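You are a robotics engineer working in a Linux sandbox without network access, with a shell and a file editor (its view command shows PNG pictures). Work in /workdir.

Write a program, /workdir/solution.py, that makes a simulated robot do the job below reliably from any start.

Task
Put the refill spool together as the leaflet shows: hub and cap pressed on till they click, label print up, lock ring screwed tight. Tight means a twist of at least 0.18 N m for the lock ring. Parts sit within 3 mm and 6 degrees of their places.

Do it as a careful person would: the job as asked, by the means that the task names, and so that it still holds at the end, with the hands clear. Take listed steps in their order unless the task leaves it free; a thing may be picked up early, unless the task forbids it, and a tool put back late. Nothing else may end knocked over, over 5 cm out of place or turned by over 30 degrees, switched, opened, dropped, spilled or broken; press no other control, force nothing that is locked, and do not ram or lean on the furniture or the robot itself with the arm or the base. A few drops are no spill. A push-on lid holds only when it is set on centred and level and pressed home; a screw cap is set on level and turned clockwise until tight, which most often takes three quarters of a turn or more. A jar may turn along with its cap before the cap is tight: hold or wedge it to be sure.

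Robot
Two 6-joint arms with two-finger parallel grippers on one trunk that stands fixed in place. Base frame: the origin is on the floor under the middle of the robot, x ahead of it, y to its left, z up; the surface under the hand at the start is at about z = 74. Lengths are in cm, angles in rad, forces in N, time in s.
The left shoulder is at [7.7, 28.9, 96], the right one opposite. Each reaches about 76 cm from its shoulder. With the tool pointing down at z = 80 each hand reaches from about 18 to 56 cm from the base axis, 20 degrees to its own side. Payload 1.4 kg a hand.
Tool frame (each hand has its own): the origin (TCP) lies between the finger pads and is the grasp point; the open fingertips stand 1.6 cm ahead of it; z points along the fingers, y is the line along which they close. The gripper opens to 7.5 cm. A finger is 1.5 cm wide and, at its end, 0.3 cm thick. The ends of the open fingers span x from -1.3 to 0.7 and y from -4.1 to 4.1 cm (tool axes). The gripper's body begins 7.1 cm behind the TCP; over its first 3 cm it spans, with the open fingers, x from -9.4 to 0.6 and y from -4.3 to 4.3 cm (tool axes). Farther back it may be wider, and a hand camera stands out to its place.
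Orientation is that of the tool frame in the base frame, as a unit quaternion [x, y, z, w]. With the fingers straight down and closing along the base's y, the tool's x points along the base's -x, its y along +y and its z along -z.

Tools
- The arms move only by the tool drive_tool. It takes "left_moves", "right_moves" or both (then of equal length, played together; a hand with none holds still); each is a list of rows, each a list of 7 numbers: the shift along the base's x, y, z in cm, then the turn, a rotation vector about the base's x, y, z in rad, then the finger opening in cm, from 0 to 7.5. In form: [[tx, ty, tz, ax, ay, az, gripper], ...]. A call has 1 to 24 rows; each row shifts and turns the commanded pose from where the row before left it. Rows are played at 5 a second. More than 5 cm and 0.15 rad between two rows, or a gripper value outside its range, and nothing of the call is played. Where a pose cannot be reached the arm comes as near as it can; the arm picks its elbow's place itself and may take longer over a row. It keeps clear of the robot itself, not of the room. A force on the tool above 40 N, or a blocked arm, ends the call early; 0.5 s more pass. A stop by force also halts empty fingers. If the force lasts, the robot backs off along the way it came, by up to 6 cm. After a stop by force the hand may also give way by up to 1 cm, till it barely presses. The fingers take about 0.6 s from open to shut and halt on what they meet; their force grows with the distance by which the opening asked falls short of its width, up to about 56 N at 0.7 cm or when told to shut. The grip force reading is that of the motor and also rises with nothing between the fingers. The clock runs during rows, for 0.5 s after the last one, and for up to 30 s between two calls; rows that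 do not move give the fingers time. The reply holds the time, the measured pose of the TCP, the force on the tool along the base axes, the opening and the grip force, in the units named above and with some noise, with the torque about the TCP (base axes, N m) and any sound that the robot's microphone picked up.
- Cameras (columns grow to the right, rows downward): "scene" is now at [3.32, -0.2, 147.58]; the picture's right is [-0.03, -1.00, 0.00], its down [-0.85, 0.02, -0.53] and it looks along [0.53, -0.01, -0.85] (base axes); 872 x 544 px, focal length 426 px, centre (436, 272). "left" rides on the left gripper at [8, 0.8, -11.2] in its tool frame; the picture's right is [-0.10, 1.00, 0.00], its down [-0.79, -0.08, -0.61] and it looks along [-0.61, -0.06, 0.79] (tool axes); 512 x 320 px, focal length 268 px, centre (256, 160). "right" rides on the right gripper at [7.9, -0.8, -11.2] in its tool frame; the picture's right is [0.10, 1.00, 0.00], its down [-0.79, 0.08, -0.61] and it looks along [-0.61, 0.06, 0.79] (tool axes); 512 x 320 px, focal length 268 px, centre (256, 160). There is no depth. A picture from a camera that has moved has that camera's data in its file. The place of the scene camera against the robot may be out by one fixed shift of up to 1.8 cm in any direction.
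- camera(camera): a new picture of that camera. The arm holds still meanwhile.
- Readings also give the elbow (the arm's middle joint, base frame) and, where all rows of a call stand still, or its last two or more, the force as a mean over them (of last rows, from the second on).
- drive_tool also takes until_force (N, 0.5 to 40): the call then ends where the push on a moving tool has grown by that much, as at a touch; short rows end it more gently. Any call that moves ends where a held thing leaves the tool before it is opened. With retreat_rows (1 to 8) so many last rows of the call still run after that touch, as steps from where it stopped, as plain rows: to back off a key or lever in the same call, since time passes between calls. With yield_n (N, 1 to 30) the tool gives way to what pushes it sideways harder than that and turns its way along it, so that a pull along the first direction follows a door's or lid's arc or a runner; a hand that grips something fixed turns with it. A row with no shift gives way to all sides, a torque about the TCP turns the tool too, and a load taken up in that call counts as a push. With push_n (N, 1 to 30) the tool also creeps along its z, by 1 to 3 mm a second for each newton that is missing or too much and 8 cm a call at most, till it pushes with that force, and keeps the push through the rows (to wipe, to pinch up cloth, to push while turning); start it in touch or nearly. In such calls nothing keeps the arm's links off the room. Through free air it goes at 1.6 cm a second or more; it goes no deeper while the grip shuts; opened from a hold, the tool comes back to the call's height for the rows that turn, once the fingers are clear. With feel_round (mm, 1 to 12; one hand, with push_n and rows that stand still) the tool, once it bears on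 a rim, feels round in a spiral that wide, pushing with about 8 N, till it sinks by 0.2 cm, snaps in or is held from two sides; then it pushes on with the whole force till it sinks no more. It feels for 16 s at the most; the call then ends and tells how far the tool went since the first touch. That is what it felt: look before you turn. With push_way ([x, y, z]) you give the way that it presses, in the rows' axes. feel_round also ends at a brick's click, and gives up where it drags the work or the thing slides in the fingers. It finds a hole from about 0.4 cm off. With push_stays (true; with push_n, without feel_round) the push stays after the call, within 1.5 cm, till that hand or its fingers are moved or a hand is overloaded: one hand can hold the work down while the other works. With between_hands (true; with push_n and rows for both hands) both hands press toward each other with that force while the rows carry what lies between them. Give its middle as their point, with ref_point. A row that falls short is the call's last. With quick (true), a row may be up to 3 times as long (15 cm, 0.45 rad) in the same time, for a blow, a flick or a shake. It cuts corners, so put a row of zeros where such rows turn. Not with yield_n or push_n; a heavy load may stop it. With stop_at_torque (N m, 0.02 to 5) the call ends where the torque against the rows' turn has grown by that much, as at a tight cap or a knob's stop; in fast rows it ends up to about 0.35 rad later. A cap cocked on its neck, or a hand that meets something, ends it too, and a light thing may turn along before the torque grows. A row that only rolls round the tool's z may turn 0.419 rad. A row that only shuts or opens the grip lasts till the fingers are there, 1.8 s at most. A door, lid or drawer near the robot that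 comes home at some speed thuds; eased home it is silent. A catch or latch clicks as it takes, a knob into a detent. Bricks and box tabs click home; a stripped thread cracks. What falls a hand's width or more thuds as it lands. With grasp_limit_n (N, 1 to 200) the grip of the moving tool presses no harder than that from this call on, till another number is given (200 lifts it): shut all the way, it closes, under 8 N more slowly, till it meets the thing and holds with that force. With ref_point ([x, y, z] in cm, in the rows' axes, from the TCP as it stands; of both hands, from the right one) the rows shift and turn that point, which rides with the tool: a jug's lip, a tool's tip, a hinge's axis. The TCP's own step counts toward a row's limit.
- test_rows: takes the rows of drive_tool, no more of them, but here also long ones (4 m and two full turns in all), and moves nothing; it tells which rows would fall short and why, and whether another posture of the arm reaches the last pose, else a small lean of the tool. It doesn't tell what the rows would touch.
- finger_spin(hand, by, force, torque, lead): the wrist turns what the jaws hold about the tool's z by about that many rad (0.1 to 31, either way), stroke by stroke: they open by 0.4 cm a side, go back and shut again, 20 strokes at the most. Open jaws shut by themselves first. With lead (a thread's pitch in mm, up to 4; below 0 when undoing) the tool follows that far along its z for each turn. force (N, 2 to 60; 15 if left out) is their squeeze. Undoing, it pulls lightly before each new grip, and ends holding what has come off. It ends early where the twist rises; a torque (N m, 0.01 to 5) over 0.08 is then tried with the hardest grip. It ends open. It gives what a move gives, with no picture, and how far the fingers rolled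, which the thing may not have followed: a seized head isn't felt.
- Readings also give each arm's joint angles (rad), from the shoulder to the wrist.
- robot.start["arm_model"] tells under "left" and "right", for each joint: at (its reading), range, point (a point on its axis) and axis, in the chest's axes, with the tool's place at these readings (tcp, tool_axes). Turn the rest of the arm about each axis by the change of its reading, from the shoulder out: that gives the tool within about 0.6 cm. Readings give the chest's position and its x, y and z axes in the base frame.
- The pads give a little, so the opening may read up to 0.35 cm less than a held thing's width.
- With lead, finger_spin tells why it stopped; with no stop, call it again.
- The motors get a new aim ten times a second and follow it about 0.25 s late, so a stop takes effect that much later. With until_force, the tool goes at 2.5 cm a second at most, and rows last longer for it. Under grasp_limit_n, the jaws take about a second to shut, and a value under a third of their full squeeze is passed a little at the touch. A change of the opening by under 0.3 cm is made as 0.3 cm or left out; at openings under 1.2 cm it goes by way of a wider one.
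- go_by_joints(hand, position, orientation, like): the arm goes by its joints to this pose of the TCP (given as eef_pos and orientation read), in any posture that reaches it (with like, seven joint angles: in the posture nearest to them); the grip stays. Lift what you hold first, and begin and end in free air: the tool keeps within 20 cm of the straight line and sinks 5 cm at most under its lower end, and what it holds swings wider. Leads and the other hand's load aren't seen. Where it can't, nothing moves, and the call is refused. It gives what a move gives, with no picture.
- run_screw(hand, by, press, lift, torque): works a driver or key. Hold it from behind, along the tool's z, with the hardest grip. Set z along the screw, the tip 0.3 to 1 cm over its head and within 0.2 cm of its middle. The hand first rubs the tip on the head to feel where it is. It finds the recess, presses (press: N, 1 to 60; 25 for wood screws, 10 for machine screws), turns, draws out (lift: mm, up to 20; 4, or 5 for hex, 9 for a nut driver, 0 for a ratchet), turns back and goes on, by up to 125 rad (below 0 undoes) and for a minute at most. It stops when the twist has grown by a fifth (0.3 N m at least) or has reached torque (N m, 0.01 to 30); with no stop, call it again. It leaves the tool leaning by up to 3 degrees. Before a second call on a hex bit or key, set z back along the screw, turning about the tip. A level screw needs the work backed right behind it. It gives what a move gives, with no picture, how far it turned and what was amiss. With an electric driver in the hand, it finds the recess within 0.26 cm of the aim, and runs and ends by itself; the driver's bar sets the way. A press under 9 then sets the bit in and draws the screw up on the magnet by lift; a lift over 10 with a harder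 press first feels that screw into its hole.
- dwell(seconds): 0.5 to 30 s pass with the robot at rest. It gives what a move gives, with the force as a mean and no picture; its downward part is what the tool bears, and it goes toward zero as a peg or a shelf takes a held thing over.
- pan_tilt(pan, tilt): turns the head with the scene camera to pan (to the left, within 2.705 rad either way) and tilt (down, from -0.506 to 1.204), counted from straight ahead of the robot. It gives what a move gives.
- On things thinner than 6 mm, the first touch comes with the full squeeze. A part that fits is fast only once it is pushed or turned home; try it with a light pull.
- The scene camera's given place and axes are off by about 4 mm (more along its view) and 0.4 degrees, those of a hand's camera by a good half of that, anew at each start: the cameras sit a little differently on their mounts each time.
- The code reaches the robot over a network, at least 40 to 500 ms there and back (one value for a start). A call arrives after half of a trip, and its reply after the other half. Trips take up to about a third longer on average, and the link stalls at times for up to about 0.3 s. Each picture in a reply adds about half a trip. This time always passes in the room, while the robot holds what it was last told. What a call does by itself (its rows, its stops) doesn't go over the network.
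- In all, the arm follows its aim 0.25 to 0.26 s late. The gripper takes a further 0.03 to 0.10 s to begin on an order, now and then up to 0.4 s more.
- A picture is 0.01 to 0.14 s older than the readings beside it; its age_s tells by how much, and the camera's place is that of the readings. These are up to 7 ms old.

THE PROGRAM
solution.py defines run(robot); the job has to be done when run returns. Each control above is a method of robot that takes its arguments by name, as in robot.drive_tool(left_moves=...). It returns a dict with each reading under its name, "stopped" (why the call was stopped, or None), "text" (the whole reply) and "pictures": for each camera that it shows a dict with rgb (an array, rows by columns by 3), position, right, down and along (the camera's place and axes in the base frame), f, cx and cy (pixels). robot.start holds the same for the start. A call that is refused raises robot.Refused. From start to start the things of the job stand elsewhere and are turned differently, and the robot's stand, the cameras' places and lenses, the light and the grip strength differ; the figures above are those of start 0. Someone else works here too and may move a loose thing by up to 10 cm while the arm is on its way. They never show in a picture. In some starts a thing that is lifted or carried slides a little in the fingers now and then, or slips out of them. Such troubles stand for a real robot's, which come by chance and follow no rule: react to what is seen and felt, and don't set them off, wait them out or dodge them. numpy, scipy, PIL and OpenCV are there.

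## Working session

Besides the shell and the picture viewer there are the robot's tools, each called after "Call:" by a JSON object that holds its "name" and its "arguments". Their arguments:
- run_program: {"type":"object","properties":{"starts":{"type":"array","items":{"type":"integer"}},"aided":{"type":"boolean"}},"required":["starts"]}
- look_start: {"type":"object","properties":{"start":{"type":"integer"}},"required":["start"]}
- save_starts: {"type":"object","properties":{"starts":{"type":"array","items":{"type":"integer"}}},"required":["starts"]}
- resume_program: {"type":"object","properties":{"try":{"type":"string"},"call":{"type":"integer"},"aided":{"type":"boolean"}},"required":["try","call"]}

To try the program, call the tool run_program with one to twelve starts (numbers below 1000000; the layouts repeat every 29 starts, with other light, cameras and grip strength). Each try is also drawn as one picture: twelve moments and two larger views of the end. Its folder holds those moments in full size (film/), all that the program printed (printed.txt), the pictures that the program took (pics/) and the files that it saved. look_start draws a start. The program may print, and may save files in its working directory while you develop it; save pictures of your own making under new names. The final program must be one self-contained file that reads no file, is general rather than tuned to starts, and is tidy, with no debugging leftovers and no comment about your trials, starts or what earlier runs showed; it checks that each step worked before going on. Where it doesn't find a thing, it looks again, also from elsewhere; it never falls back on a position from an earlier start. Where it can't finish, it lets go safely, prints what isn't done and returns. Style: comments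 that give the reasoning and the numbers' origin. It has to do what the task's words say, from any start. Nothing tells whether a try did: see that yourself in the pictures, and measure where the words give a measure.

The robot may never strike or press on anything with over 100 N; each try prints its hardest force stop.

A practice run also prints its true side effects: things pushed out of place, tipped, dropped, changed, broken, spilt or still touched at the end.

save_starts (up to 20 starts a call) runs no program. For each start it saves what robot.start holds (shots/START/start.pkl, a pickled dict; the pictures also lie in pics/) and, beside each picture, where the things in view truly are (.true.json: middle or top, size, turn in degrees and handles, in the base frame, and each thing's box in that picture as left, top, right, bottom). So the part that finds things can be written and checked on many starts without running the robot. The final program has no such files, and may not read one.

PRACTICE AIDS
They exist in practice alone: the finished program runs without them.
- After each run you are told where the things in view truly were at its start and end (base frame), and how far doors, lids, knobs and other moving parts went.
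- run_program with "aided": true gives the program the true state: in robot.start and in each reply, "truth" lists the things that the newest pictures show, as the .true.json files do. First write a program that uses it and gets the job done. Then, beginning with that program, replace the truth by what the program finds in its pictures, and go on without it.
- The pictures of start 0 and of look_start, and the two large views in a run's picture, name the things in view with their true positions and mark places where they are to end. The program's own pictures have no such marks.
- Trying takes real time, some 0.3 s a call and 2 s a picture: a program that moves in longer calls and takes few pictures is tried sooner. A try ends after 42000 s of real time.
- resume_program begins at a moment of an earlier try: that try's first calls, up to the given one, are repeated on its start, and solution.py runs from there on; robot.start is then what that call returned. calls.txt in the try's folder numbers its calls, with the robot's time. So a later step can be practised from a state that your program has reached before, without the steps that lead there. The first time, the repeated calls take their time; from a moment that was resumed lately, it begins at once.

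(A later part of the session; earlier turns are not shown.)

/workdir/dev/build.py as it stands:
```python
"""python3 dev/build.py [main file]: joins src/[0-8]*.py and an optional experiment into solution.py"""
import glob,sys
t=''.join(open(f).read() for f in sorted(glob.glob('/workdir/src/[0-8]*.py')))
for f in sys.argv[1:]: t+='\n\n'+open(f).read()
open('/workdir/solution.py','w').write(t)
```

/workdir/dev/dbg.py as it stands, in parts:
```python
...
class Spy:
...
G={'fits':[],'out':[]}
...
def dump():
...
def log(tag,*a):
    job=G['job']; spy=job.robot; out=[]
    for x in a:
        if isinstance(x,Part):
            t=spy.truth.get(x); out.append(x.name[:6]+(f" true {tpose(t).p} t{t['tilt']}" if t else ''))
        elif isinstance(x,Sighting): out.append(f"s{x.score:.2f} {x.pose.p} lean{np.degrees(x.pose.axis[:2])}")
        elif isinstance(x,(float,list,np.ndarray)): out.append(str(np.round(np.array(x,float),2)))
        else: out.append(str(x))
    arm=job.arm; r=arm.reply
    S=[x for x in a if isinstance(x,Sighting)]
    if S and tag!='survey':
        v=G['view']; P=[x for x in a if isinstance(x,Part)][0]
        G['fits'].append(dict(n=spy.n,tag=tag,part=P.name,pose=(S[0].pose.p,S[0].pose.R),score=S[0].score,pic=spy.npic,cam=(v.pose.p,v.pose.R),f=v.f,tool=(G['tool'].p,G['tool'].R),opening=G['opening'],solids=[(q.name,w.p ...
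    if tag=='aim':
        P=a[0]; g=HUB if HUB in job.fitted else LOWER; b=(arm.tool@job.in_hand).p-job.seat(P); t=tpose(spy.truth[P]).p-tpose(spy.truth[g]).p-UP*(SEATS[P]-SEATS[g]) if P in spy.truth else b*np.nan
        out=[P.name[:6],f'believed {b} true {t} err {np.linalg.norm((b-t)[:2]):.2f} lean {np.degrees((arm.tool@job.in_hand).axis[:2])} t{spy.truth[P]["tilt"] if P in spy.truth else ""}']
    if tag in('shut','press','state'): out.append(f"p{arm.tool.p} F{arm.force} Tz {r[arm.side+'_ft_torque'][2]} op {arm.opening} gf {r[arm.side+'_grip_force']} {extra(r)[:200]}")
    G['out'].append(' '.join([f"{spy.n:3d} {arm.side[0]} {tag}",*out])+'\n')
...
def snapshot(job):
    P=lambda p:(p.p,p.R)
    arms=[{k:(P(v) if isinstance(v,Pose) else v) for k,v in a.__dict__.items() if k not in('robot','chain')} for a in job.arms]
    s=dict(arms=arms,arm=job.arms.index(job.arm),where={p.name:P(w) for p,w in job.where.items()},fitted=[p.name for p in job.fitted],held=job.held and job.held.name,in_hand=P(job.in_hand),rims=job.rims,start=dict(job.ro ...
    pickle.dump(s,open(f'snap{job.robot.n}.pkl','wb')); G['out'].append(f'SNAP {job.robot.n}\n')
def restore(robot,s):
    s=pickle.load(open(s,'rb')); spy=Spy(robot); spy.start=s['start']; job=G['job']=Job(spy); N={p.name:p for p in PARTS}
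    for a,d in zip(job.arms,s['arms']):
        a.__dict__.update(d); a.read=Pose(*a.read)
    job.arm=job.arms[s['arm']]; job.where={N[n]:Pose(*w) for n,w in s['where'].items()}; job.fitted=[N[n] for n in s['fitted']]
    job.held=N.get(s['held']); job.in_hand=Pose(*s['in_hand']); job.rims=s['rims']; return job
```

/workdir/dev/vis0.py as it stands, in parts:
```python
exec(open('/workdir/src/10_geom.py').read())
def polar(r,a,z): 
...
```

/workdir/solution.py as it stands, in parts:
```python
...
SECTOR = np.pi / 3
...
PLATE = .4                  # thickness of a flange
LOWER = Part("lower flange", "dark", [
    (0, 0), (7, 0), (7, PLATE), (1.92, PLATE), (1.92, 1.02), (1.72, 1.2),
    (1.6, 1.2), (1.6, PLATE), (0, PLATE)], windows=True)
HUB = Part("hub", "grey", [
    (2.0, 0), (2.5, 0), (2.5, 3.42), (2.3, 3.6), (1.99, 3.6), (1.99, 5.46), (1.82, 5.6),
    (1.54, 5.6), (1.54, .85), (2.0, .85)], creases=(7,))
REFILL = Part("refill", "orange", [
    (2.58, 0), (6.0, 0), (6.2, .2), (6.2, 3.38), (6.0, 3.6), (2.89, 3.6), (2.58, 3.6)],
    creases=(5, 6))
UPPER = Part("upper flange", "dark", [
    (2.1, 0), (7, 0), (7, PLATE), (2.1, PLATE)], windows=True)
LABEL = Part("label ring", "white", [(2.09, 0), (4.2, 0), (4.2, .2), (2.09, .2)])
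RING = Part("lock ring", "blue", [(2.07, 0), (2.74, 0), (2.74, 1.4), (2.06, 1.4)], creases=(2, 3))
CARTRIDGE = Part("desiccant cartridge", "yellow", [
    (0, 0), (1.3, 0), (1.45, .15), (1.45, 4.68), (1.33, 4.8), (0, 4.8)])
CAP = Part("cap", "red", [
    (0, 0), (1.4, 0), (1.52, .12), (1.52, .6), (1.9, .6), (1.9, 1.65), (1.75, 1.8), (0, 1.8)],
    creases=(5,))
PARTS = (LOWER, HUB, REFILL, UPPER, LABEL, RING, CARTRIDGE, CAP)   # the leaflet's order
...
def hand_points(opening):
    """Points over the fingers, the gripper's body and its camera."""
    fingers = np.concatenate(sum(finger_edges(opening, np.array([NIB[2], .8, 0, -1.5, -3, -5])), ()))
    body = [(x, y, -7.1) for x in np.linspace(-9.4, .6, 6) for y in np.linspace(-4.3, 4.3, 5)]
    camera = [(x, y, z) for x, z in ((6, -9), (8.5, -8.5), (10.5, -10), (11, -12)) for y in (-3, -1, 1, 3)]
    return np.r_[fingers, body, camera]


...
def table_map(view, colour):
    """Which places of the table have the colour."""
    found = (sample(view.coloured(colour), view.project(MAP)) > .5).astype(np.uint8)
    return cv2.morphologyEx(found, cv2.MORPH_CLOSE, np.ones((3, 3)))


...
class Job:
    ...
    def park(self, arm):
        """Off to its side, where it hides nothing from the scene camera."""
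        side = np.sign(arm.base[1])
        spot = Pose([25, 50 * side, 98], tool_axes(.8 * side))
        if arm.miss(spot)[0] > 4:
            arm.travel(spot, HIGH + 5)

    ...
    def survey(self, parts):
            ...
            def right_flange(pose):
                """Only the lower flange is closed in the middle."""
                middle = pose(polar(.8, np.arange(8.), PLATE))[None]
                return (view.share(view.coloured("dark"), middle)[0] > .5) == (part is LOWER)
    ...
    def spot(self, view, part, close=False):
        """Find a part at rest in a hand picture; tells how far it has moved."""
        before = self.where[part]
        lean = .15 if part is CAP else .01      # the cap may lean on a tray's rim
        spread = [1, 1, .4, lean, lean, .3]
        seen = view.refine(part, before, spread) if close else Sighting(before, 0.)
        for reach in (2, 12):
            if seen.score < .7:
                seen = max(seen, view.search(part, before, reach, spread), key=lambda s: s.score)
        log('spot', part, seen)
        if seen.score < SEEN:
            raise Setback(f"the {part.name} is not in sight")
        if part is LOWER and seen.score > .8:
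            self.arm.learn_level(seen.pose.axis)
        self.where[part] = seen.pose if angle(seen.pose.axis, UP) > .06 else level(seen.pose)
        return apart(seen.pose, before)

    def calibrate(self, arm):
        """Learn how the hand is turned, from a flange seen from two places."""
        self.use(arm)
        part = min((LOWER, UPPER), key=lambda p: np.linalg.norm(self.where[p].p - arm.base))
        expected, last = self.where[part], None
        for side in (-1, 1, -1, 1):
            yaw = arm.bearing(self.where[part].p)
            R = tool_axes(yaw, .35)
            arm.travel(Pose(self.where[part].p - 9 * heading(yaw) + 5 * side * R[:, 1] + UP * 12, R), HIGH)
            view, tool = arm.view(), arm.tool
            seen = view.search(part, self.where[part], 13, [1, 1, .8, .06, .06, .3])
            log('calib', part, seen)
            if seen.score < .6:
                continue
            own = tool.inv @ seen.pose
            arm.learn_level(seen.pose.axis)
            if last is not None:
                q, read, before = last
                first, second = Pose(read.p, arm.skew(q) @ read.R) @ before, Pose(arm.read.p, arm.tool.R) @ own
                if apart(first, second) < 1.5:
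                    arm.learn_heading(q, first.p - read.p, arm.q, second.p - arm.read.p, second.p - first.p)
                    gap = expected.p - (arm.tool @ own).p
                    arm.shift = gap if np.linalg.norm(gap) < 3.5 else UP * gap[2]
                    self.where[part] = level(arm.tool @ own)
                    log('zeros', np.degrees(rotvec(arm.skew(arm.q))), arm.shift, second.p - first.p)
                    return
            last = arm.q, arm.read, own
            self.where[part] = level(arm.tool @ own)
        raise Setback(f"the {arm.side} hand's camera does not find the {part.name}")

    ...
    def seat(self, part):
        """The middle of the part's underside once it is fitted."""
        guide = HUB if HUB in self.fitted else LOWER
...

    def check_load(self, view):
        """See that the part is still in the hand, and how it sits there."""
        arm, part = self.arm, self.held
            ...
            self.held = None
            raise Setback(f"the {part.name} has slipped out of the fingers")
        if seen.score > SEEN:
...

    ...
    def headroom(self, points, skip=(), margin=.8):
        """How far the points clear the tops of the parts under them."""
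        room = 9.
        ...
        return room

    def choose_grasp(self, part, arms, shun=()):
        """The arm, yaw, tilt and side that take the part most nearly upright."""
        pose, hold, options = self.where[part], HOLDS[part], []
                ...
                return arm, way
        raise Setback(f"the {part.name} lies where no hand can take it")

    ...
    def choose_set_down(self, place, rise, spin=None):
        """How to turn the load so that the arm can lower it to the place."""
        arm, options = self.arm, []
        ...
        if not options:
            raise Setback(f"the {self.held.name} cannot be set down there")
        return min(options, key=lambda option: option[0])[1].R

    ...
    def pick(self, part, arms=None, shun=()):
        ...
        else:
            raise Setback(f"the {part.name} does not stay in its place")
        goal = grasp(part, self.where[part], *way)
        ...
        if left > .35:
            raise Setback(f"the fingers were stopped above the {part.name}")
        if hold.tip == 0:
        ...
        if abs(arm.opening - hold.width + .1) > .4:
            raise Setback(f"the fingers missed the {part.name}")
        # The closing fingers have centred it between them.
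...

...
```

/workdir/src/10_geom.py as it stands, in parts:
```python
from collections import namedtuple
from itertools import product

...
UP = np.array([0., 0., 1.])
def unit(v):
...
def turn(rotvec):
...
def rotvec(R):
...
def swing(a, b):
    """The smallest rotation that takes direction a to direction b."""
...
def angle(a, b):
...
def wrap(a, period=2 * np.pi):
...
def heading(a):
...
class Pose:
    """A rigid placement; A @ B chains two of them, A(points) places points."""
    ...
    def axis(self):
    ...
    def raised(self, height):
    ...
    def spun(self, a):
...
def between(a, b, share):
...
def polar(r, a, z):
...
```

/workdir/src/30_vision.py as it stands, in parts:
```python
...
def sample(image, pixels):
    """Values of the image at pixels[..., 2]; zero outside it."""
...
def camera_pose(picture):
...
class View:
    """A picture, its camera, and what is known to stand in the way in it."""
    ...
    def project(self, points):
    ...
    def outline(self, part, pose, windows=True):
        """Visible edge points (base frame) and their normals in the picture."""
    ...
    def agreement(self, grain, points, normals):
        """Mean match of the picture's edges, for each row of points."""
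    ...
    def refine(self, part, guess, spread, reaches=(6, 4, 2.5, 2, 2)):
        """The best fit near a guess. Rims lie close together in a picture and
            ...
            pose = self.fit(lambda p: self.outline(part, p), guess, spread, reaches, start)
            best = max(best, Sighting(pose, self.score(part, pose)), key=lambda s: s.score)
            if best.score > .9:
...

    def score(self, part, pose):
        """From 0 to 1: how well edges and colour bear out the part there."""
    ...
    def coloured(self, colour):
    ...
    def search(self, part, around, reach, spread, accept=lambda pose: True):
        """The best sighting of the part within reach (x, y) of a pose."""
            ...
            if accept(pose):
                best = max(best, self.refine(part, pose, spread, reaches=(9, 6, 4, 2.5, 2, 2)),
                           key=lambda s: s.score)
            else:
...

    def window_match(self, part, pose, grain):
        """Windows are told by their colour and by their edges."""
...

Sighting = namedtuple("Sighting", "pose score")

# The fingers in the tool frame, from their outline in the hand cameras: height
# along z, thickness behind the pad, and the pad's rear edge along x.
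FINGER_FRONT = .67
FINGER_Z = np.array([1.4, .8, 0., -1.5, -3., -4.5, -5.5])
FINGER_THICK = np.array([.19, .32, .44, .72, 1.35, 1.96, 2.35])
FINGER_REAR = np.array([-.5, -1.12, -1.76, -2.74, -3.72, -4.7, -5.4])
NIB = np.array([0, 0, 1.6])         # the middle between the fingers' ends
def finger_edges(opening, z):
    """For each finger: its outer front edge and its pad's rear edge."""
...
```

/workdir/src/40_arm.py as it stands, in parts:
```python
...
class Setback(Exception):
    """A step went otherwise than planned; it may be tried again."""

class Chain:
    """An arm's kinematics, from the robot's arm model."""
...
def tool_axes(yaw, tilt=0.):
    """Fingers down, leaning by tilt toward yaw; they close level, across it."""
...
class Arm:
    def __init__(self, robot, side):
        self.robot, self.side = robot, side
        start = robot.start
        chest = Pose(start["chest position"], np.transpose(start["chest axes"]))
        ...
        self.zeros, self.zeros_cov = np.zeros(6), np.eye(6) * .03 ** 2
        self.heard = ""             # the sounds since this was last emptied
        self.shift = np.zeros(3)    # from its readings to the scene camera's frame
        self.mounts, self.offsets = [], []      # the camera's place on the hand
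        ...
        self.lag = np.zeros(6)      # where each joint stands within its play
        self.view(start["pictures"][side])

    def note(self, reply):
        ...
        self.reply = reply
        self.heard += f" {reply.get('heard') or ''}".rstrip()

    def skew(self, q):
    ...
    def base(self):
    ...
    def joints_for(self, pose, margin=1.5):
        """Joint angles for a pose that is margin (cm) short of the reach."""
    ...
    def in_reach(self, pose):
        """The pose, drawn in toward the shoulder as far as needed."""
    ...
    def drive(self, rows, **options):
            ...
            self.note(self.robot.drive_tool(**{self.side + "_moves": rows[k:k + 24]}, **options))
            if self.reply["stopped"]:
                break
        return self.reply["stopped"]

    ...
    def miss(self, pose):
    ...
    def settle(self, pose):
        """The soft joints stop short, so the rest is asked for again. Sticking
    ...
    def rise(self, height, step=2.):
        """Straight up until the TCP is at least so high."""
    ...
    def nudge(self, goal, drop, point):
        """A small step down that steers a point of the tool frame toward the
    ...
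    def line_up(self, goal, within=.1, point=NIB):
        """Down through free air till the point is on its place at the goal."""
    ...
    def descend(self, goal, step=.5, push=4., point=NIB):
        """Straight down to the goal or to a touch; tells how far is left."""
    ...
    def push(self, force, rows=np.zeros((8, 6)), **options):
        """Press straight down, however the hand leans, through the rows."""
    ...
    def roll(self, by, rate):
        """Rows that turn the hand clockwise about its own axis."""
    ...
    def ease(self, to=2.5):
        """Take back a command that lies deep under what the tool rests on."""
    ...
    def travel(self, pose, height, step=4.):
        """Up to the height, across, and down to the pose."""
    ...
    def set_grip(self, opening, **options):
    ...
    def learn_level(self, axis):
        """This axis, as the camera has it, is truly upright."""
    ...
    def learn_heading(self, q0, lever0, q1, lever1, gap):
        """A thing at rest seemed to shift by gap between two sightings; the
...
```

```bash
cd /workdir && python3 - <<'E'
import re
def sub(f,a,b):
    t=open(f).read(); assert t.count(a)==1,(f,a,t.count(a)); open(f,'w').write(t.replace(a,b))
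f='src/40_arm.py'
sub(f,'''class Chain:''','''class Ear:
    """Keeps track of the snap fits by their sounds."""

    def __init__(self):
        self.unsnapped = False      # the hub or the cap has yet to click home

    def note(self, reply):
        for sound in re.findall("snap|pop", reply.get("heard") or ""):
            self.unsnapped = sound == "pop"


class Chain:''')
sub(f,'''    def __init__(self, robot, side):
        self.robot, self.side = robot, side
''','''    def __init__(self, robot, side, ear):
        self.robot, self.side, self.ear = robot, side, ear
''')
sub(f,'''        self.heard = ""             # the sounds since this was last emptied
''','')
sub(f,'''        self.heard += f" {reply.get('heard') or ''}".rstrip()
''','')
sub(f,'''            if self.reply["stopped"]:
                break
        return''','''            self.ear.note(self.reply)
            if self.reply["stopped"]:
                break
        return''')
sub('src/10_geom.py','from collections import namedtuple\n','import re\nfrom collections import namedtuple\n')
f='src/30_vision.py'
sub(f,'''    def window_match(''','''    def likeliest(self, part, poses, shifts):
        """Of these poses, each with each shift, the one nearest to the edges."""
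        grain, options = cv2.GaussianBlur(self.grain, (0, 0), 2), [(-1, poses[0])]
        for pose in poses:
            at, normals = self.outline(part, pose)
            if len(at) >= 8:
                match = self.agreement(grain, at + shifts[:, None], normals)
                options.append((match.max(), pose.moved(shifts[match.argmax()])))
        return max(options, key=lambda option: option[0])[1]

    def window_match(''')
sub(f,'''Sighting = namedtuple("Sighting", "pose score")
''','''Sighting = namedtuple("Sighting", "pose score")


def better(old, new, by=0.):
    return new if new.score > old.score + by else old

''')
sub(f,'''best = max(best, Sighting(pose, self.score(part, pose)), key=lambda s: s.score)''','''best = better(best, Sighting(pose, self.score(part, pose)))''')
sub(f,'''                best = max(best, self.refine(part, pose, spread, reaches=(9, 6, 4, 2.5, 2, 2)),
                           key=lambda s: s.score)''','''                best = better(best, self.refine(part, pose, spread, reaches=(9, 6, 4, 2.5, 2, 2)))''')
E
cat > src/50_job.py <<'E'


# ---------------------------------------------------------------------------
# The job.
# ---------------------------------------------------------------------------

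TABLE = 74.
STAND = 2.2         # the flange tray's stands, the highest thing of the trays
HIGH = 88.          # the TCP of an empty hand passes over everything so high
SEEN = .45          # the least score that counts as a sighting

# How each part is held: how far off its axis, its width there, the height of
# the fingertips over its underside, the opening beforehand, the squeeze (N),
# and whether the fingertips feel their way down to what lies under them.
Hold = namedtuple("Hold", "offset width tip opening squeeze feel")
HOLDS = {
    LOWER: Hold(0, 3.86, PLATE, 6., 200, True),
    HUB: Hold(0, 5., 1.8, 7.5, 200, False),
    REFILL: Hold(4.3, 3.75, 2.4, 5.5, 200, False),
    UPPER: Hold(4.55, 4.9, 0, 6.1, 200, True),
    LABEL: Hold(3.15, 2.1, 0, 3.3, 20, True),
    RING: Hold(0, 5.48, .8, 6.8, 200, False),
    CARTRIDGE: Hold(0, 2.9, 3.7, 5., 20, False),
    CAP: Hold(0, 3.8, 1.1, 6., 200, False)}

# The height of each part's underside in the finished spool.
SEATS = {LOWER: 0, HUB: .4, REFILL: .4, UPPER: 4.2, LABEL: 4.6, RING: 4.8, CARTRIDGE: .4, CAP: 5.4}

# The table within reach is mapped in cells, at half a tray's height.
CELL = .5
MAP = np.dstack(np.broadcast_arrays(
    *np.meshgrid(np.arange(20, 74, CELL), np.arange(-62, 62, CELL)), TABLE + .6))


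def hand_points(opening):
    """Points over the fingers, the gripper's body and its camera."""
    fingers = sum(finger_edges(opening, np.array([NIB[2], .8, 0, -1.5, -3, -5])), ())
    body = [(x, y, -7.1) for x in np.linspace(-9.4, .6, 6) for y in np.linspace(-4.3, 4.3, 5)]
    camera = [(x, y, z) for x, z in ((6, -9), (8.5, -8.5), (10.5, -10), (11, -12))
              for y in (-3, -1, 1, 3)]
    return np.concatenate([*fingers, body, camera])


def grasp(part, pose, yaw, tilt, side):
    """The tool's pose that takes the part, closing square to its axis."""
    hold, R = HOLDS[part], tool_axes(yaw, tilt)
    R = swing(R[:, 1], R[:, 1] - pose.axis * (R[:, 1] @ pose.axis)) @ R
    # A leaning finger's end is 1.1 cm wide, so one corner hangs lower.
    nib = pose.raised(hold.tip + .55 * abs(R[:, 0] @ pose.axis)).p + side * hold.offset * R[:, 1]
    return Pose(nib - R @ NIB, R)


def table_map(view, colour):
    """Which places of the table have the colour."""
    found = (sample(view.coloured(colour), view.project(MAP)) > .5).astype(np.uint8)
    return cv2.morphologyEx(found, cv2.MORPH_CLOSE, np.ones((3, 3)))


def level(pose):
    return Pose(pose.p, swing(pose.axis, UP) @ pose.R)


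def apart(a, b):
    return float(np.linalg.norm((a.p - b.p)[:2]))


def resting(part, place, lean=0., toward=0.):
    """The part with its middle over the place and its lowest point level with it."""
    R = turn(np.cross(UP, heading(toward)) * lean)
    low = (part.section @ [-np.sin(lean), np.cos(lean)]).min()
    return Pose(place - R[:, 2] * [1, 1, 0] * part.height / 2 - UP * low, R)


class Job:
    def __init__(self, robot):
        self.robot, self.ear = robot, Ear()
        self.arms = [Arm(robot, side, self.ear) for side in ("left", "right")]
        self.arm = self.arms[0]         # the one at work; the other is parked
        self.where = {}                 # each part's pose as last seen
        self.fitted = []                # the parts of the spool so far
        self.strayed = set()            # parts that may lie anyhow, after a mishap
        self.held = None                # the part in the hand
        self.in_hand = Pose()           # its pose in the tool frame
        self.tried = []                 # (part, yaw) of the grasps so far
        self.table = None               # the scene camera's latest view
        self.rims = np.zeros((0, 2))    # points along the trays' rims

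    # -- Finding things ------------------------------------------------------

    def park(self, arm):
        """Off to its side, where it hides nothing from the scene camera."""
        side = np.sign(arm.base[1])
        spot = Pose([25, 50 * side, 98], tool_axes(.8 * side))
        if arm.miss(spot)[0] > 4:
            arm.travel(spot, HIGH + 5)

    def use(self, arm):
        if arm is not self.arm:
            self.park(self.arm)
            self.arm = arm

    def seek(self, view, part, centre, reach):
        """Search for a loose part as it is laid out, then as it may have fallen."""
        def right_flange(pose):
            """Only the lower flange is closed in the middle."""
            if part is UPPER and LOWER in self.where:
                return apart(pose, self.where[LOWER]) > 3.5 or pose.p[2] > TABLE + 3
            middle = pose(polar(.8, np.arange(8.), PLATE))[None]
            closed = view.share(view.coloured("dark"), middle)[0] > .5
            return not part.windows or closed == (part is LOWER)

        # Table and tray floors are 0.4 cm apart, which one search covers.
        floors = [(np.r_[centre[:2], TABLE + height], reach) for height in (.2, STAND)]
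        floors = floors[::-1] if part in (UPPER, LABEL) else floors
        if self.fitted:
            floors.append((self.where[self.widest].raised(self.widest.height).p, 7))
        postures = [(0, 0)] + list(product((.3, .65), np.arange(6) * np.pi / 3))
        best = Sighting(None, 0.)
        for k, (posture, (place, far)) in enumerate(product(postures, floors)):
            usual = k == 0 and part not in self.strayed
            lean = .01 if usual and part is not CAP else .15
            seen = view.search(part, resting(part, place, *posture), far,
                               [1, 1, .3, lean, lean, .3], right_flange)
            best = better(best, seen, .04)
            if best.score > (.55 if usual else .8):
                break
            self.strayed.add(part)
        return best

    def survey(self, parts):
        """Find the spool, the trays and these parts roughly, by the scene camera."""
        for arm in self.arms:
            self.park(arm)
        picture = self.robot.camera(camera="scene")["pictures"]["scene"]
        view = self.table = View(picture, camera_pose(picture))
        if self.fitted:
            self.spot_spool(view)
        for part in parts:
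            self.where.pop(part, None)
            seen = self.seek(view, part, MAP.mean((0, 1)), (26, 60))
            log('survey', part, seen)
            if seen.score > SEEN:
                self.where[part] = seen.pose
        trays, _ = cv2.findContours(table_map(view, "green"), cv2.RETR_EXTERNAL,
                                    cv2.CHAIN_APPROX_NONE)
        edges = np.zeros(MAP.shape[:2], np.uint8)
        cv2.polylines(edges, [np.int32(cv2.boxPoints(cv2.minAreaRect(tray)).round())
                              for tray in trays if cv2.contourArea(tray) > 600], True, 1)
        self.rims = MAP[edges > 0][:, :2]

    def hunt(self, part):
        """Search the table with the hand cameras for what the scene camera misses."""
        for arm, bearing, far in product(self.arms, (-.9, -.3, .3, .9), (22, 38)):
            self.use(arm)
            over = np.r_[(arm.base + far * heading(bearing))[:2], HIGH + 4]
            arm.travel(Pose(over, tool_axes(bearing, .2)), HIGH)
            seen = self.seek(self.view(), part, over + 9 * heading(bearing), 15)
            log('hunt', part, seen)
            if seen.score > .65:
                self.where[part] = seen.pose
                return
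        raise Setback(f"the {part.name} is nowhere to be seen")

    def view(self, part=None):
        """A hand picture, with the load and the parts near this one as what may hide."""
        view = self.arm.view()
        view.solids = [(other, pose) for other, pose in self.where.items()
                       if part and other is not self.held and apart(pose, self.where[part]) < 16]
        if self.held:
            self.check_load(view)
            view.solids.append((self.held, self.arm.tool @ self.in_hand))
        return view

    def spot(self, view, part, close=False):
        """Find a part near where it was; tells how far it has moved."""
        before, loose = self.where[part], part not in self.fitted
        # The cap is small enough to lean on a tray's rim.
        lean = .15 if loose and (part is CAP or part in self.strayed) else .01
        spread = [1, 1, .4, lean, lean, .3]
        seen = view.refine(part, before, spread) if close else Sighting(before, 0.)
        for reach in (2, 12):
            if seen.score < .7:
                seen = better(seen, view.search(part, before, reach, spread))
        if loose and seen.score < (.8 if part in self.strayed else .6):
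            self.strayed.add(part)
            seen = better(seen, self.seek(view, part, before.p, 12), .04)
        log('spot', part, seen)
        if seen.score < SEEN:
            raise Setback(f"the {part.name} is not in sight")
        if part is LOWER and seen.score > .8 and lean < .1 and view is not self.table:
            self.arm.learn_level(seen.pose.axis)
        self.where[part] = seen.pose if angle(seen.pose.axis, UP) > .06 else level(seen.pose)
        return apart(seen.pose, before)

    def calibrate(self, arm):
        """Learn how the hand is turned, from a flange seen from two places."""
        self.use(arm)
        part = min((LOWER, UPPER), key=lambda p: np.linalg.norm(self.where[p].p - arm.base))
        expected, last = self.where[part], None
        for side in (-1, 1, -1, 1):
            yaw = arm.bearing(self.where[part].p)
            R = tool_axes(yaw, .35)
            offset = 5 * side * R[:, 1] - 9 * heading(yaw) + UP * 12
            arm.travel(arm.in_reach(Pose(self.where[part].p + offset, R)), HIGH)
            seen = arm.view().search(part, self.where[part], 13, [1, 1, .8, .06, .06, .3])
            log('calib', part, seen)
            if seen.score < .6:
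                continue
            own = arm.tool.inv @ seen.pose
            arm.learn_level(seen.pose.axis)
            self.where[part] = level(arm.tool @ own)
            if last:
                q, read, before = last
                levers = arm.skew(q) @ read.R @ before.p, arm.tool.R @ own.p
                gap = arm.read.p + levers[1] - read.p - levers[0]
                if np.linalg.norm(gap[:2]) < 1.5:       # else it was moved meanwhile
                    arm.learn_heading(q, levers[0], arm.q, levers[1], gap)
                    gap = expected.p - (arm.tool @ own).p
                    arm.shift = arm.shift + (gap if np.linalg.norm(gap) < 3.5 else UP * gap[2])
                    self.where[part] = level(arm.tool @ own)
                    log('zeros', np.degrees(rotvec(arm.skew(arm.q))), arm.shift)
                    return
            last = arm.q, arm.read, own
        raise Setback(f"the {arm.side} hand's camera does not find the {part.name}")

    @property
    def widest(self):
        """The topmost wide part of the spool."""
        return [part for part in self.fitted if part.radius > 6][-1]

    def shift_spool(self, shift, but=None):
        for part in self.fitted:
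            if part is not but:
                self.where[part] = self.where[part].moved(shift)

    def spot_spool(self, view, close=False):
        """Find the spool by its widest part, then by its hub's neck."""
        widest = self.widest
        before = self.where[widest]
        view.riders = [(part, self.where[part].p[2] - before.p[2]) for part in self.fitted
                       if SEATS[part] + part.height > SEATS[widest] + widest.height]
        moved = self.spot(view, widest, close)
        view.riders = []
        self.shift_spool(self.where[widest].p - before.p, but=widest)
        view.solids += [(part, self.where[part]) for part in self.fitted]
        if widest is not LOWER and CAP not in self.fitted and view is not self.table:
            seen = view.refine(HUB, self.where[HUB], [.15, .15, .03, .002, .002, .01], (4, 2.5, 2))
            log('neck', HUB, seen)
            if seen.score > SEEN:
                self.where[HUB] = level(seen.pose)
        return moved

    def spot_through(self, view):
        """A wide load hides all of the spool but the neck, seen through its hole."""
        view.solids += [(part, self.where[part]) for part in self.fitted]
        seen = view.refine(HUB, self.where[HUB], [.4, .4, .15, .002, .002, .01])
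        log('through', HUB, seen, seen.pose.p - self.where[HUB].p)
        if seen.score > SEEN:
            self.shift_spool(seen.pose.p - self.where[HUB].p)
        return seen.score > SEEN

    def seat(self, part):
        """The middle of the part's underside once it is fitted."""
        guide = HUB if HUB in self.fitted else LOWER
        return self.where[guide].p + UP * (SEATS[part] - SEATS[guide])

    def check_load(self, view):
        """See that the part is still in the hand, and how it sits there."""
        part, tool = self.held, self.arm.tool
        if self.arm.opening < HOLDS[part].width - .6:
            raise Setback(f"the {part.name} has slipped out of the fingers")
        spread = [.3, .3, .3, .04, .04, .04]
        seen = view.refine(part, tool @ self.in_hand, spread)
        if seen.score < .8:
            # It can only have slid along the pads, or turned between them.
            turned = [tool @ Pose(NIB, turn([0, a, 0])) @ self.in_hand.moved(-NIB)
                      for a in np.arange(-.5, .51, .1)]
            slides = np.array(list(product(np.arange(-1.2, 1.21, .2), repeat=2))) @ tool.R.T[::2]
            seen = better(seen, view.refine(part, view.likeliest(part, turned, slides), spread), .05)
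        log('load', part, seen, (tool.inv @ seen.pose).p - self.in_hand.p)
        if seen.score > SEEN:
            # Sightings are averaged, unless the part has slid.
            now = tool.inv @ seen.pose
            slid = (np.linalg.norm(now.p - self.in_hand.p) > .4
                    or angle(now.axis, self.in_hand.axis) > .05)
            self.in_hand = now if slid else between(self.in_hand, now, .6)

    # -- Planning ------------------------------------------------------------

    def headroom(self, points, skip=(), margin=.8):
        """How far the points clear the tops of the parts under them."""
        room = 9.
        for part, pose in self.where.items():
            over = np.linalg.norm((points - pose.p)[:, :2], axis=1) < part.radius + margin
            if part not in skip and over.any():
                top = pose.raised(part.height).p[2] + part.radius * np.hypot(*pose.axis[:2])
                room = min(room, points[over, 2].min() - top)
        return room

    def choose_grasp(self, part):
        """The arm, yaw, tilt and side that take the part most nearly upright."""
        pose, hold, options = self.where[part], HOLDS[part], []
        for arm in self.arms:
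            bearing = arm.bearing(pose.p)
            # An arm that would fall short of the spool can only hand the part on.
            short = self.fitted and np.linalg.norm((self.seat(part) - arm.base)[:2]) > 50
            yaws = bearing + np.arange(-1.5, 1.6, .25)
            for yaw, side in product(yaws, (-1, 1)[:1 + (hold.offset > 0)]):
                upright = grasp(part, pose, yaw, 0, side)
                cost = (.04 * abs(yaw - bearing) + .002 * np.linalg.norm(pose.p - arm.base)
                        + bool(short) + abs(upright.R[2, 1])
                        + sum(.15 for p, y in self.tried if p is part and abs(wrap(yaw - y)) < .6))
                # Fingers that reach low keep away from the trays' rims.
                tips = upright(NIB + np.outer([-.5, -.35, .35, .5], [0, hold.opening, 0]))
                if tips[0, 2] < TABLE + 1.6 and len(self.rims):
                    gap = np.linalg.norm(tips[:, None, :2] - self.rims, axis=-1).min()
                    cost += .3 * max(2.5 - gap, 0)
                square = np.arctan2(-pose.axis @ heading(yaw), pose.axis[2])
                options += [(cost + abs(tilt - square), arm, yaw, tilt, side)
                            for tilt in np.arange(-.42, .71, .07) if abs(tilt - square) < .75]
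        # What the part itself rests on is no obstacle.
        skip = [part] + self.fitted * (pose.p[2] > TABLE + 3)
        for _, arm, *way in sorted(options, key=lambda option: option[0]):
            tool = grasp(part, pose, *way)
            if (self.headroom(tool(hand_points(hold.opening)), skip) > .3
                    and arm.joints_for(tool.moved(UP * 3), .7) is not None
                    and arm.joints_for(tool, 1) is not None):
                return arm, way
        raise Setback(f"the {part.name} lies where no hand can take it")

    def safe_height(self, goal):
        """The lowest height of the TCP at which hand and load pass to the goal."""
        start, part = self.arm.tool, self.held
        points = hand_points(self.arm.opening)
        if part:
            rim = polar(np.array([[.5], [1]]) * part.radius, np.arange(24) * np.pi / 12, 0)
            points = np.r_[points, self.in_hand(rim.reshape(-1, 3))]
        room = 9.
        for share in np.linspace(0, 1, 15):
            tool = between(start, goal, share)
            placed = Pose(np.r_[tool.p[:2], TABLE], tool.R)(points)
            room = min(room, self.headroom(placed, [part], 2.), placed[:, 2].min() - TABLE - STAND)
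        return TABLE - room + 2

    def choose_set_down(self, place, rise, spin=None):
        """How to turn the load so that the arm can lower it to the place."""
        arm, options = self.arm, []
        now = level(arm.tool @ self.in_hand)
        points = hand_points(arm.opening + 1)
        turns = (np.arange(-np.pi, np.pi, .15) if spin is None
                 else spin - now.spin + np.arange(6) * SECTOR)
        for a in turns:
            pose = Pose(place, now.spun(a).R)
            tool = pose @ self.in_hand.inv
            q = arm.joints_for(tool, 3)
            if (q is not None and arm.joints_for(tool.moved(UP * rise)) is not None
                    and self.headroom(tool(points), self.fitted + [self.held]) > 1):
                strain = abs(q[5]) + .5 * abs(q[5] - arm.q[5]) + abs(q[4] - np.pi / 2)
                options.append((strain, pose))
        if not options:
            raise Setback(f"the {self.held.name} cannot be set down there")
        return min(options, key=lambda option: option[0])[1].R

    def free_site(self, part):
        """Bare table within the upright reach of both arms, or near that."""
        def distance(point):
            return np.linalg.norm((MAP - point)[..., :2], axis=-1)
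        free = table_map(self.table, "wood")
        for other, pose in self.where.items():
            free[distance(pose.p) < other.radius + 1] = other is part and pose.p[2] < TABLE + .3
        room = cv2.distanceTransform(np.pad(free, 1), cv2.DIST_L2, 5)[1:-1, 1:-1] * CELL - part.radius
        far = np.max([distance(arm.base) for arm in self.arms], 0)
        merit = np.minimum(room, 3) + .3 * np.minimum(room, 6) - .5 * np.maximum(far - 43, 0)
        merit[room < .5] = -99
        return np.r_[MAP.reshape(-1, 3)[merit.argmax(), :2], TABLE]

    # -- Taking and leaving --------------------------------------------------

    def approach(self, part):
        """Bring the open hand just over the part; tells the pose that takes it."""
        hold = HOLDS[part]
        over = part.height - hold.tip + 1.3
        for _ in range(5):
            arm, way = self.choose_grasp(part)
            self.use(arm)
            before = self.where[part]
            tool = grasp(part, before, *way)
            arm.travel(arm.in_reach(tool.moved(UP * 8 - 2.5 * heading(way[0]))), HIGH)
            if self.spot(self.view(part), part) > 3 or angle(self.where[part].axis, before.axis) > .25:
                continue
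            # A last look from just over it, as it may have been moved meanwhile.
            tool = grasp(part, self.where[part], *way)
            arm.grip = hold.opening
            arm.move(tool.moved(UP * (over + .7)), step=2)
            arm.settle(tool.moved(UP * over))
            if self.spot(self.view(part), part, close=True) < .8:
                tool = grasp(part, self.where[part], *way)
                arm.line_up(tool.moved(UP * (over - .8)), .15)
                self.tried.append((part, way[0]))
                log('grasp', way)
                return tool
        raise Setback(f"the {part.name} does not stay in its place")

    def pick(self, part):
        if part not in self.where:
            self.hunt(part)
        goal = self.approach(part)
        arm, hold = self.arm, HOLDS[part]
        if arm.descend(goal, .7) > .35:
            raise Setback(f"the fingers were stopped above the {part.name}")
        if hold.feel:
            arm.descend(goal.moved(-UP * .6), .3, 2.5)
            arm.ease(6)
        log('state', arm.tool.p - goal.p)
        # Shut gently first, so that the part slides to the middle unjammed.
        arm.set_grip(0, grasp_limit_n=7)
        arm.set_grip(0, grasp_limit_n=hold.squeeze)
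        log('shut')
        if abs(arm.opening - hold.width + .1) > .4:
            raise Setback(f"the fingers missed the {part.name}")
        self.held, self.in_hand = part, arm.tool.inv @ self.where[part]
        self.in_hand.p[1] = np.sign(self.in_hand.p[1]) * hold.offset
        arm.rise(arm.tool.p[2] + 2.5, 1.)
        self.view()

    def release(self, wider):
        """Open the fingers by so much and lift them clear."""
        arm, part = self.arm, self.held
        arm.ease()
        self.where[part] = level(arm.tool @ self.in_hand)
        arm.set_grip(HOLDS[part].width + wider)
        self.held = None
        arm.rise(arm.tool.p[2] + 3.5, 1.)
        arm.grip = 7.5

    def put_aside(self):
        """Set the load down on a free place of the table."""
        arm, part = self.arm, self.held
        site = self.free_site(part)
        goal = Pose(site, self.choose_set_down(site, 4)) @ self.in_hand.inv
        arm.travel(goal.moved(UP * 2.5), self.safe_height(goal), 2.5)
        self.view()
        arm.descend(goal.moved(-UP * 1.5))
        self.release(1.)
        self.spot(self.view(part), part, close=True)
E
cat > src/60_steps.py <<'E'

    # -- Putting parts on the spool ------------------------------------------

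    def over_spool(self, R, height, aside=0.):
        """The tool's pose that holds the load, turned as R, over the spool's
        axis; height is its underside's over its seat."""
        tool = Pose(self.seat(self.held) + UP * height, R) @ self.in_hand.inv
        return tool.moved(aside * np.sign(self.in_hand.p[1]) * unit(tool.R[:, 1] * [1, 1, 0]))

    def top(self):
        return max(self.where[part].p[2] + part.height for part in self.fitted)

    def take_aim(self):
        """See load and spool in one picture, so that the camera's errors cancel.
        Tells whether the spool is about where it was."""
        view = self.view()
        if self.held.radius > 4:
            return self.spot_through(view)
        return self.spot_spool(view, close=True) < .5

    def bring_over(self, part, spin=None):
        """Carry the load over the spool; tells how it is turned, and the height
        over its seat at which it meets the spool's top."""
        arm = self.arm
        top = max(SEATS[p] + p.height for p in self.fitted) - SEATS[part]
        for _ in range(4):
            R = self.choose_set_down(self.seat(part), top + 3, spin)
            # A wide load hides the spool, so that is seen from beside it first.
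            sight = self.over_spool(R, top + 3, (part.radius + 3) * (part.radius > 4))
            arm.travel(sight, self.safe_height(sight), 2.5)
            if self.spot_spool(self.view()) > 3:
                continue
            arm.settle(self.over_spool(R, top + 1.5))
            if self.take_aim() or part is REFILL:      # its bore is too deep for that yet
                return R, top
        raise Setback("the spool does not stay in its place")

    def slide_on(self, part, stop):
        """Lower the load till its underside is stop (cm) over its seat."""
        arm = self.arm
        R, top = self.bring_over(part)
        if part is RING:
            # The thread draws the ring straight as it takes; against a hard
            # grip that jerk would pop the hub off.
            arm.set_grip(0, grasp_limit_n=8)
        # The refill passes the neck freely and is aimed over the hub's shoulder.
        hover = top + (-1.2 if part is REFILL else .5)
        # The chamfers catch about 2.5 mm. After a miss it looks again, and
        # then tries round about, in case the camera errs.
        for aside in np.array([(0, 0, 0), (0, 0, 0), (.2, 0, 0), (-.1, .17, 0), (-.1, -.17, 0)]):
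            arm.line_up(self.over_spool(R, top + .7), .15, self.in_hand.p)
            arm.descend(self.over_spool(R, hover + .2), point=self.in_hand.p)
            self.take_aim()
            arm.line_up(self.over_spool(R, hover).moved(aside), .08, self.in_hand.p)
            log('aim', part)
            left = arm.descend(self.over_spool(R, stop).moved(aside), point=self.in_hand.p)
            log('state', left)
            if left < .45:
                return
            arm.ease()
            arm.rise(self.over_spool(R, hover + 1).p[2], 1.)
        raise Setback(f"the {part.name} does not slide on")

    def hook(self, part):
        """A finger is in the hole of a flat part, so it cannot be threaded on
        level: its far side is dipped over the hub's neck, then it is let go."""
        arm = self.arm
        R, top = self.bring_over(part, self.where[LOWER].spin if part is UPPER else None)
        away = np.sign(self.in_hand.p[1]) * unit(self.over_spool(R, 0).R[:, 1] * [1, 1, 0])
        lean = .16
        R = turn(np.cross(UP, away) * lean) @ R
        low = top + .15 - 2.1 * lean        # the hole's near edge stays over the neck
        arm.settle(self.over_spool(R, low + 1.4, .2))
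        self.take_aim()
        point = self.in_hand.p
        arm.line_up(self.over_spool(R, low + .6, .2), point=point)
        log('aim', part)
        left = arm.descend(self.over_spool(R, low, .2), .4, 3, point)
        log('state', left)
        # Drawn back till the hole's far edge lies against the neck.
        for _ in range(3):
            if (self.over_spool(R, low, -.2)(point) - arm.tool(point)) @ away < -.1:
                arm.nudge(self.over_spool(R, low, -.2), 0, point)
        self.release(.6)

    def press(self):
        """Push harder and harder till the snap fit is heard to take."""
        arm = self.arm
        for force in (10, 20, 30):
            if self.ear.unsnapped:
                arm.push(force)
                log('press')
        # The last newtons under the arm's own stop at 40 N.
        for _ in range(4):
            if self.ear.unsnapped and arm.force[2] < 35 and not arm.reply["stopped"]:
                arm.drive([np.r_[-UP * .2, 0, 0, 0]] * 3 + [np.zeros(6)] * 3)
                log('press')
        arm.ease()

    def put_on(self, part):
        if part in (UPPER, LABEL):
            return self.hook(part)
        if part in (HUB, CAP):
            self.ear.unsnapped = True
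        # Refill and cartridge are let go well on their way, before a finger
        # meets the hub; the ring's thread takes 0.9 cm over its seat.
        self.slide_on(part, {HUB: 0, REFILL: 2.4, RING: .75, CARTRIDGE: 2.4, CAP: .2}[part])
        if part is HUB:
            self.press()
        elif part is RING:
            self.arm.push(6)
            log('state')
        self.release(.4 if part is REFILL else 1.5)

    def inspect(self, part):
        """Look at the spool from above; tells whether the part sits on it."""
        arm, before = self.arm, dict(self.where)
        R = tool_axes(arm.bearing(self.seat(part)))
        over = np.r_[self.seat(part)[:2], self.where[LOWER].p[2] + 13] + 2 * R[:, 0]
        arm.grip = 7.5
        arm.travel(arm.in_reach(Pose(over, R)), over[2] - 2)
        view = self.view()
        others = [other for other in self.fitted if other is not part]
        high = .9 * (part is RING)          # it is not screwed down yet
        self.where[part] = Pose(self.seat(part) + UP * high, self.where[part].R)
        self.fitted = others + [part]
        try:
            self.spot_spool(view)
            seen = view.refine(part, self.where[part], [.4, .4, .4, .08, .08, .1])
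            off = seen.pose.p - self.seat(part) - UP * high
            log('inspect', part, seen, off)
            # The task's 3 mm and 6 degrees; the cap's lower edge is not told
            # from the ring's around it, so its click has the last word.
            slack = 2.5 if part is CAP else 1
            seated = (seen.score > .6 and np.linalg.norm(off[:2]) < .3 * slack
                      and abs(off[2]) < .4 * slack and angle(seen.pose.axis, UP) < .1
                      and (part not in (REFILL, UPPER) or view.score(HUB, self.where[HUB]) > SEEN))
        except Setback:
            seated = False
        if not seated:
            self.fitted, self.where = others, before
        return seated

    def press_home(self):
        """Press with the fingertips on the top of the hub, ring or cap."""
        arm = self.arm
        part, opening = next((part, opening) for part, opening in ((CAP, 0), (RING, 4.4), (HUB, 3.2))
                             if part in self.fitted)
        R = tool_axes(arm.bearing(self.seat(part)))

        def goal(height):
            return Pose(self.where[part].raised(part.height + height).p - R @ NIB, R)
        arm.travel(goal(4), goal(4).p[2])
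        self.spot_spool(self.view())
        arm.set_grip(opening, grasp_limit_n=200)
        arm.move(goal(1.5), step=2)
        arm.line_up(goal(.6))
        arm.descend(goal(-.7))
        self.press()
        arm.rise(goal(3).p[2], 1.)
        arm.grip = 7.5
        if self.ear.unsnapped:
            raise Setback(f"the {'cap' if part is CAP else 'hub'} does not click")

    # -- The lock ring -------------------------------------------------------

    def see_ring(self, yaw):
        """Come down over the ring on the hub; tells how far it is over its seat."""
        arm = self.arm
        if self.ear.unsnapped:      # a hub that has popped would turn with the ring
            self.press_home()
        for _ in range(3):
            goal = grasp(RING, self.where[RING], yaw, 0, 0).moved(UP * 2.5)
            arm.grip = 7.5
            arm.travel(goal, self.safe_height(goal) if apart(arm.tool, goal) > 3 else goal.p[2])
            arm.settle(goal.moved(-UP * .6))
            view = self.view()
            if self.spot_spool(view, close=True) < 1.5:
                break
        seat = self.seat(RING)
        guess = Pose(np.r_[seat[:2], self.where[RING].p[2]])
        seen = view.refine(RING, guess, [.2, .2, .4, .05, .05, .1])
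        log('ring', RING, seen, seen.pose.p - seat)
        if seen.score < .6:
            raise Setback("the lock ring is not in sight on the hub")
        self.where[RING] = level(seen.pose)
        return seen.pose.p[2] - seat[2]

    def turn_ring(self, yaw, by, firmly=False):
        """One stroke clockwise; tells whether the twist ended it."""
        arm = self.arm
        goal = grasp(RING, self.where[RING], yaw, 0, 0)
        arm.line_up(goal.moved(UP), .15)
        if arm.descend(goal, .6) > .35:
            raise Setback("the fingers were stopped above the lock ring")
        # A light grip cannot pry the hub off.
        arm.set_grip(0, grasp_limit_n=12)
        if abs(arm.opening - HOLDS[RING].width) > .4:
            raise Setback("the fingers missed the lock ring")
        if firmly:
            arm.set_grip(0, grasp_limit_n=200)
            arm.push(8, np.zeros((4, 6)))
            stopped = arm.push(8, arm.roll(by, .08), stop_at_torque=TWIST)
        else:
            stopped = arm.push(8, arm.roll(by, .13), stop_at_torque=.1)
        log('state', by)
        arm.ease()
        arm.set_grip(7.5)
        arm.rise(arm.tool.p[2] + 2.5, 1.)
        return "torque" in str(stopped)

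    def run_ring_down(self):
        """Long strokes of one hand, for as long as they get the ring down."""
        arm, gaps = self.arm, [9, 9]
        for _ in range(12):
            ring = self.where[RING]
            yaws = [yaw for yaw in arm.bearing(ring.p) + np.arange(-2.1, 2.11, .1)
                    if arm.joints_for(grasp(RING, ring, yaw, 0, 0).moved(UP * 2.5)) is not None]
            if len(yaws) < 8:
                raise Setback("the spool is too far off to turn its ring")
            gaps.append(self.see_ring(yaws[-2]))
            if gaps[-1] < .12 or gaps[-1] > gaps[-3] - .1:
                break
            # No farther than to its seat, past which the spool would wander.
            by = min(yaws[-2] - yaws[1], 2 * np.pi * gaps[-1] / PITCH)
            stopped = self.turn_ring(yaws[-2], by)
            if gaps[-1] < .3 and (stopped or by < yaws[-2] - yaws[1]):
                break

    def ledge(self, arm, yaw):
        """The pose in which shut fingers, leaning in from the arm's side, rest
        on the lower flange where it stands out from under the refill."""
        out = heading(yaw + np.copysign(np.pi / 2, arm.base[1]))
        R = turn(np.cross(UP, out) * .7) @ tool_axes(yaw)
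        return Pose(self.where[LOWER].p + out * 6.6 + UP * (PLATE + .12) - R @ NIB, R)

    def hold_down(self, arm):
        """Pin the spool to the table; tells the hand's yaw."""
        for yaw in (0, .3, -.3, .6, -.6):
            pose = self.ledge(arm, yaw)
            if (self.headroom(pose(hand_points(2)), self.fitted, 2.) > 1
                    and arm.joints_for(pose) is not None
                    and arm.joints_for(pose.raised(-8).moved(UP * 2), 0) is not None):
                break
        else:
            raise Setback("there is no room to hold the spool")
        self.use(arm)
        arm.grip = 7.5
        arm.travel(self.ledge(arm, yaw).raised(-8).moved(UP * 2), HIGH)
        self.spot_spool(self.view())
        arm.set_grip(0, grasp_limit_n=20)
        arm.settle(self.ledge(arm, yaw).raised(-3).moved(UP * .7))
        self.spot_spool(self.view(), close=True)
        pose = self.ledge(arm, yaw)
        arm.settle(pose.moved(UP * 1.3))
        arm.line_up(pose.moved(UP * .6))
        arm.descend(pose.moved(-UP * .6), .4, 3)
        log('state', arm.tool.p - pose.p)
        arm.push(15, push_stays=True)
        log('state', arm.tool.p - pose.p)
        return yaw

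    def tighten(self):
        """The spool slips on the table at about the twist that is asked for,
        so the other hand holds it for the last part of a turn."""
        arm = self.arm
        other = self.arms[arm is self.arms[0]]
        try:
            yaw = self.hold_down(other) + .3
            self.arm = arm
            for _ in range(12):
                down = self.see_ring(yaw) < .25
                if self.turn_ring(yaw, .64, down) and down and not self.ear.unsnapped:
                    return
            raise Setback("the lock ring does not get tight")
        finally:
            self.arm = arm
            if other.tool.p[2] < HIGH:
                other.drive(np.zeros((1, 6)))
                other.ease()
                other.move(other.tool.raised(-7).moved(UP), step=1.5)
                other.grip = 7.5
            self.park(other)

    # -- The leaflet's steps -------------------------------------------------

    def prepare(self):
        self.survey(PARTS)
        for part in (LOWER, UPPER):
            if part not in self.where:
                self.hunt(part)
        for arm in self.arms[::-1]:
            self.calibrate(arm)

    def fit(self, part):
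        """One step of the leaflet, taken up at whatever stage it was left."""
        if part is LOWER:
            # The spool is built where both hands reach it upright.
            self.pick(LOWER)
            self.put_aside()
            self.fitted = [LOWER]
            return
        if part not in self.fitted:
            there = part in self.where and apart(self.where[part], self.where[LOWER]) < 1.5
            if not (there and self.inspect(part)):
                self.pick(part)
                self.put_on(part)
                if not self.inspect(part):
                    raise Setback(f"the {part.name} has not come to sit on its place")
        if part is RING:
            self.run_ring_down()
            self.tighten()
        if self.ear.unsnapped:
            self.press_home()

    def free_hand(self):
        """Put down what the hand still holds, and lift it clear."""
        arm = self.arm
        arm.drive(np.zeros((3, 6)))
        arm.ease()
        if self.held and arm.opening > HOLDS[self.held].width - .6:
            arm.rise(self.safe_height(arm.tool), 1.)
            self.put_aside()
        self.held = None
        arm.set_grip(arm.opening + 1)
        arm.rise(HIGH)
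        arm.grip = 7.5

    def persist(self, step, *parts):
        """Take a step; after a setback, look the table over and try again."""
        for tries_left in range(TRIES - 1, -1, -1):
            try:
                if tries_left < TRIES - 1:
                    self.free_hand()
                    loose = [part for part in parts if part not in self.fitted]
                    self.strayed.update(loose)
                    self.survey(loose)
                return step(*parts)
            except (Setback, self.robot.Refused) as setback:
                log('SETBACK', setback)
                if not tries_left:
                    raise Setback(setback) from None
                print(f"Trying again: {setback}.")

    def withdraw(self):
        """End with both hands empty and clear of the work."""
        for move in (self.free_hand, self.let_go, *(partial(self.park, arm) for arm in self.arms)):
            try:
                move()
            except (Setback, self.robot.Refused) as setback:
                print(f"While withdrawing: {setback}.")

    def let_go(self):
        """The last resort for a load with no free place: down where it is."""
        if self.held:
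            self.arm.descend(Pose(np.r_[self.arm.tool.p[:2], TABLE], self.arm.tool.R), 1.)
            self.release(1.)


PITCH = .3          # of the ring's thread: 0.9 cm in three turns
TWIST = .35         # N m; twice the 0.18 asked, as the reading has the joints' friction in it
TRIES = 6


def run(robot):
    job, done = Job(robot), []
    try:
        job.persist(job.prepare)
        for part in PARTS:
            job.persist(job.fit, part)
            done.append(part)
        print("The spool is put together.")
    except Setback as setback:
        left = ", ".join(part.name for part in PARTS if part not in done)
        print(f"Not done: {left}; {setback}.")
    finally:
        job.withdraw()
E
sed -i 's/^from itertools import product/from functools import partial\nfrom itertools import product/' src/10_geom.py
cat > dev/e2.py <<'E'
_run=run; _Job=Job
class Job(_Job):
    def __init__(self,robot):
        super().__init__(robot); G['job']=self
    def persist(self,step,*parts):
        log('STEP',*parts); super().persist(step,*parts); snapshot(self)
def run(robot):
    try: _run(Spy(robot))
    finally: dump()
E
python3 - <<'E'
t=open('/workdir/dev/dbg.py').read()
t=t.replace("if k not in('robot','chain')}","if k not in('robot','chain','ear')}")
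t=t.replace("rims=job.rims,","rims=job.rims,unsnapped=job.ear.unsnapped,table=(job.table.rgb.astype(np.uint8),job.table.f,job.table.centre+.5,P(job.table.pose)),")
t=t.replace("job.rims=s['rims']; return job","job.rims=s['rims']; job.ear.unsnapped=s.get('unsnapped',False)\n    if 'table' in s: rgb,f,c,p=s['table']; job.table=View(dict(rgb=rgb,f=f,cx=c[0],cy=c[1]),Pose(*p))\n    return job")
t=t.replace("elif isinstance(x,Sighting): out.append(","elif isinstance(x,Sighting) and x.pose is None: out.append('none')\n        elif isinstance(x,Sighting): out.append(")
t=t.replace("if S and tag!='survey':","if S and tag!='survey' and S[0].pose is not None and 'view' in G:")
open('/workdir/dev/dbg.py','w').write(t)
E
python3 dev/build.py dev/dbg.py dev/e2.py && python3 -c "import solution" && python3 -m pyflakes solution.py 2>&1 | head
```

```text
python3.13: No module named pyflakes
```

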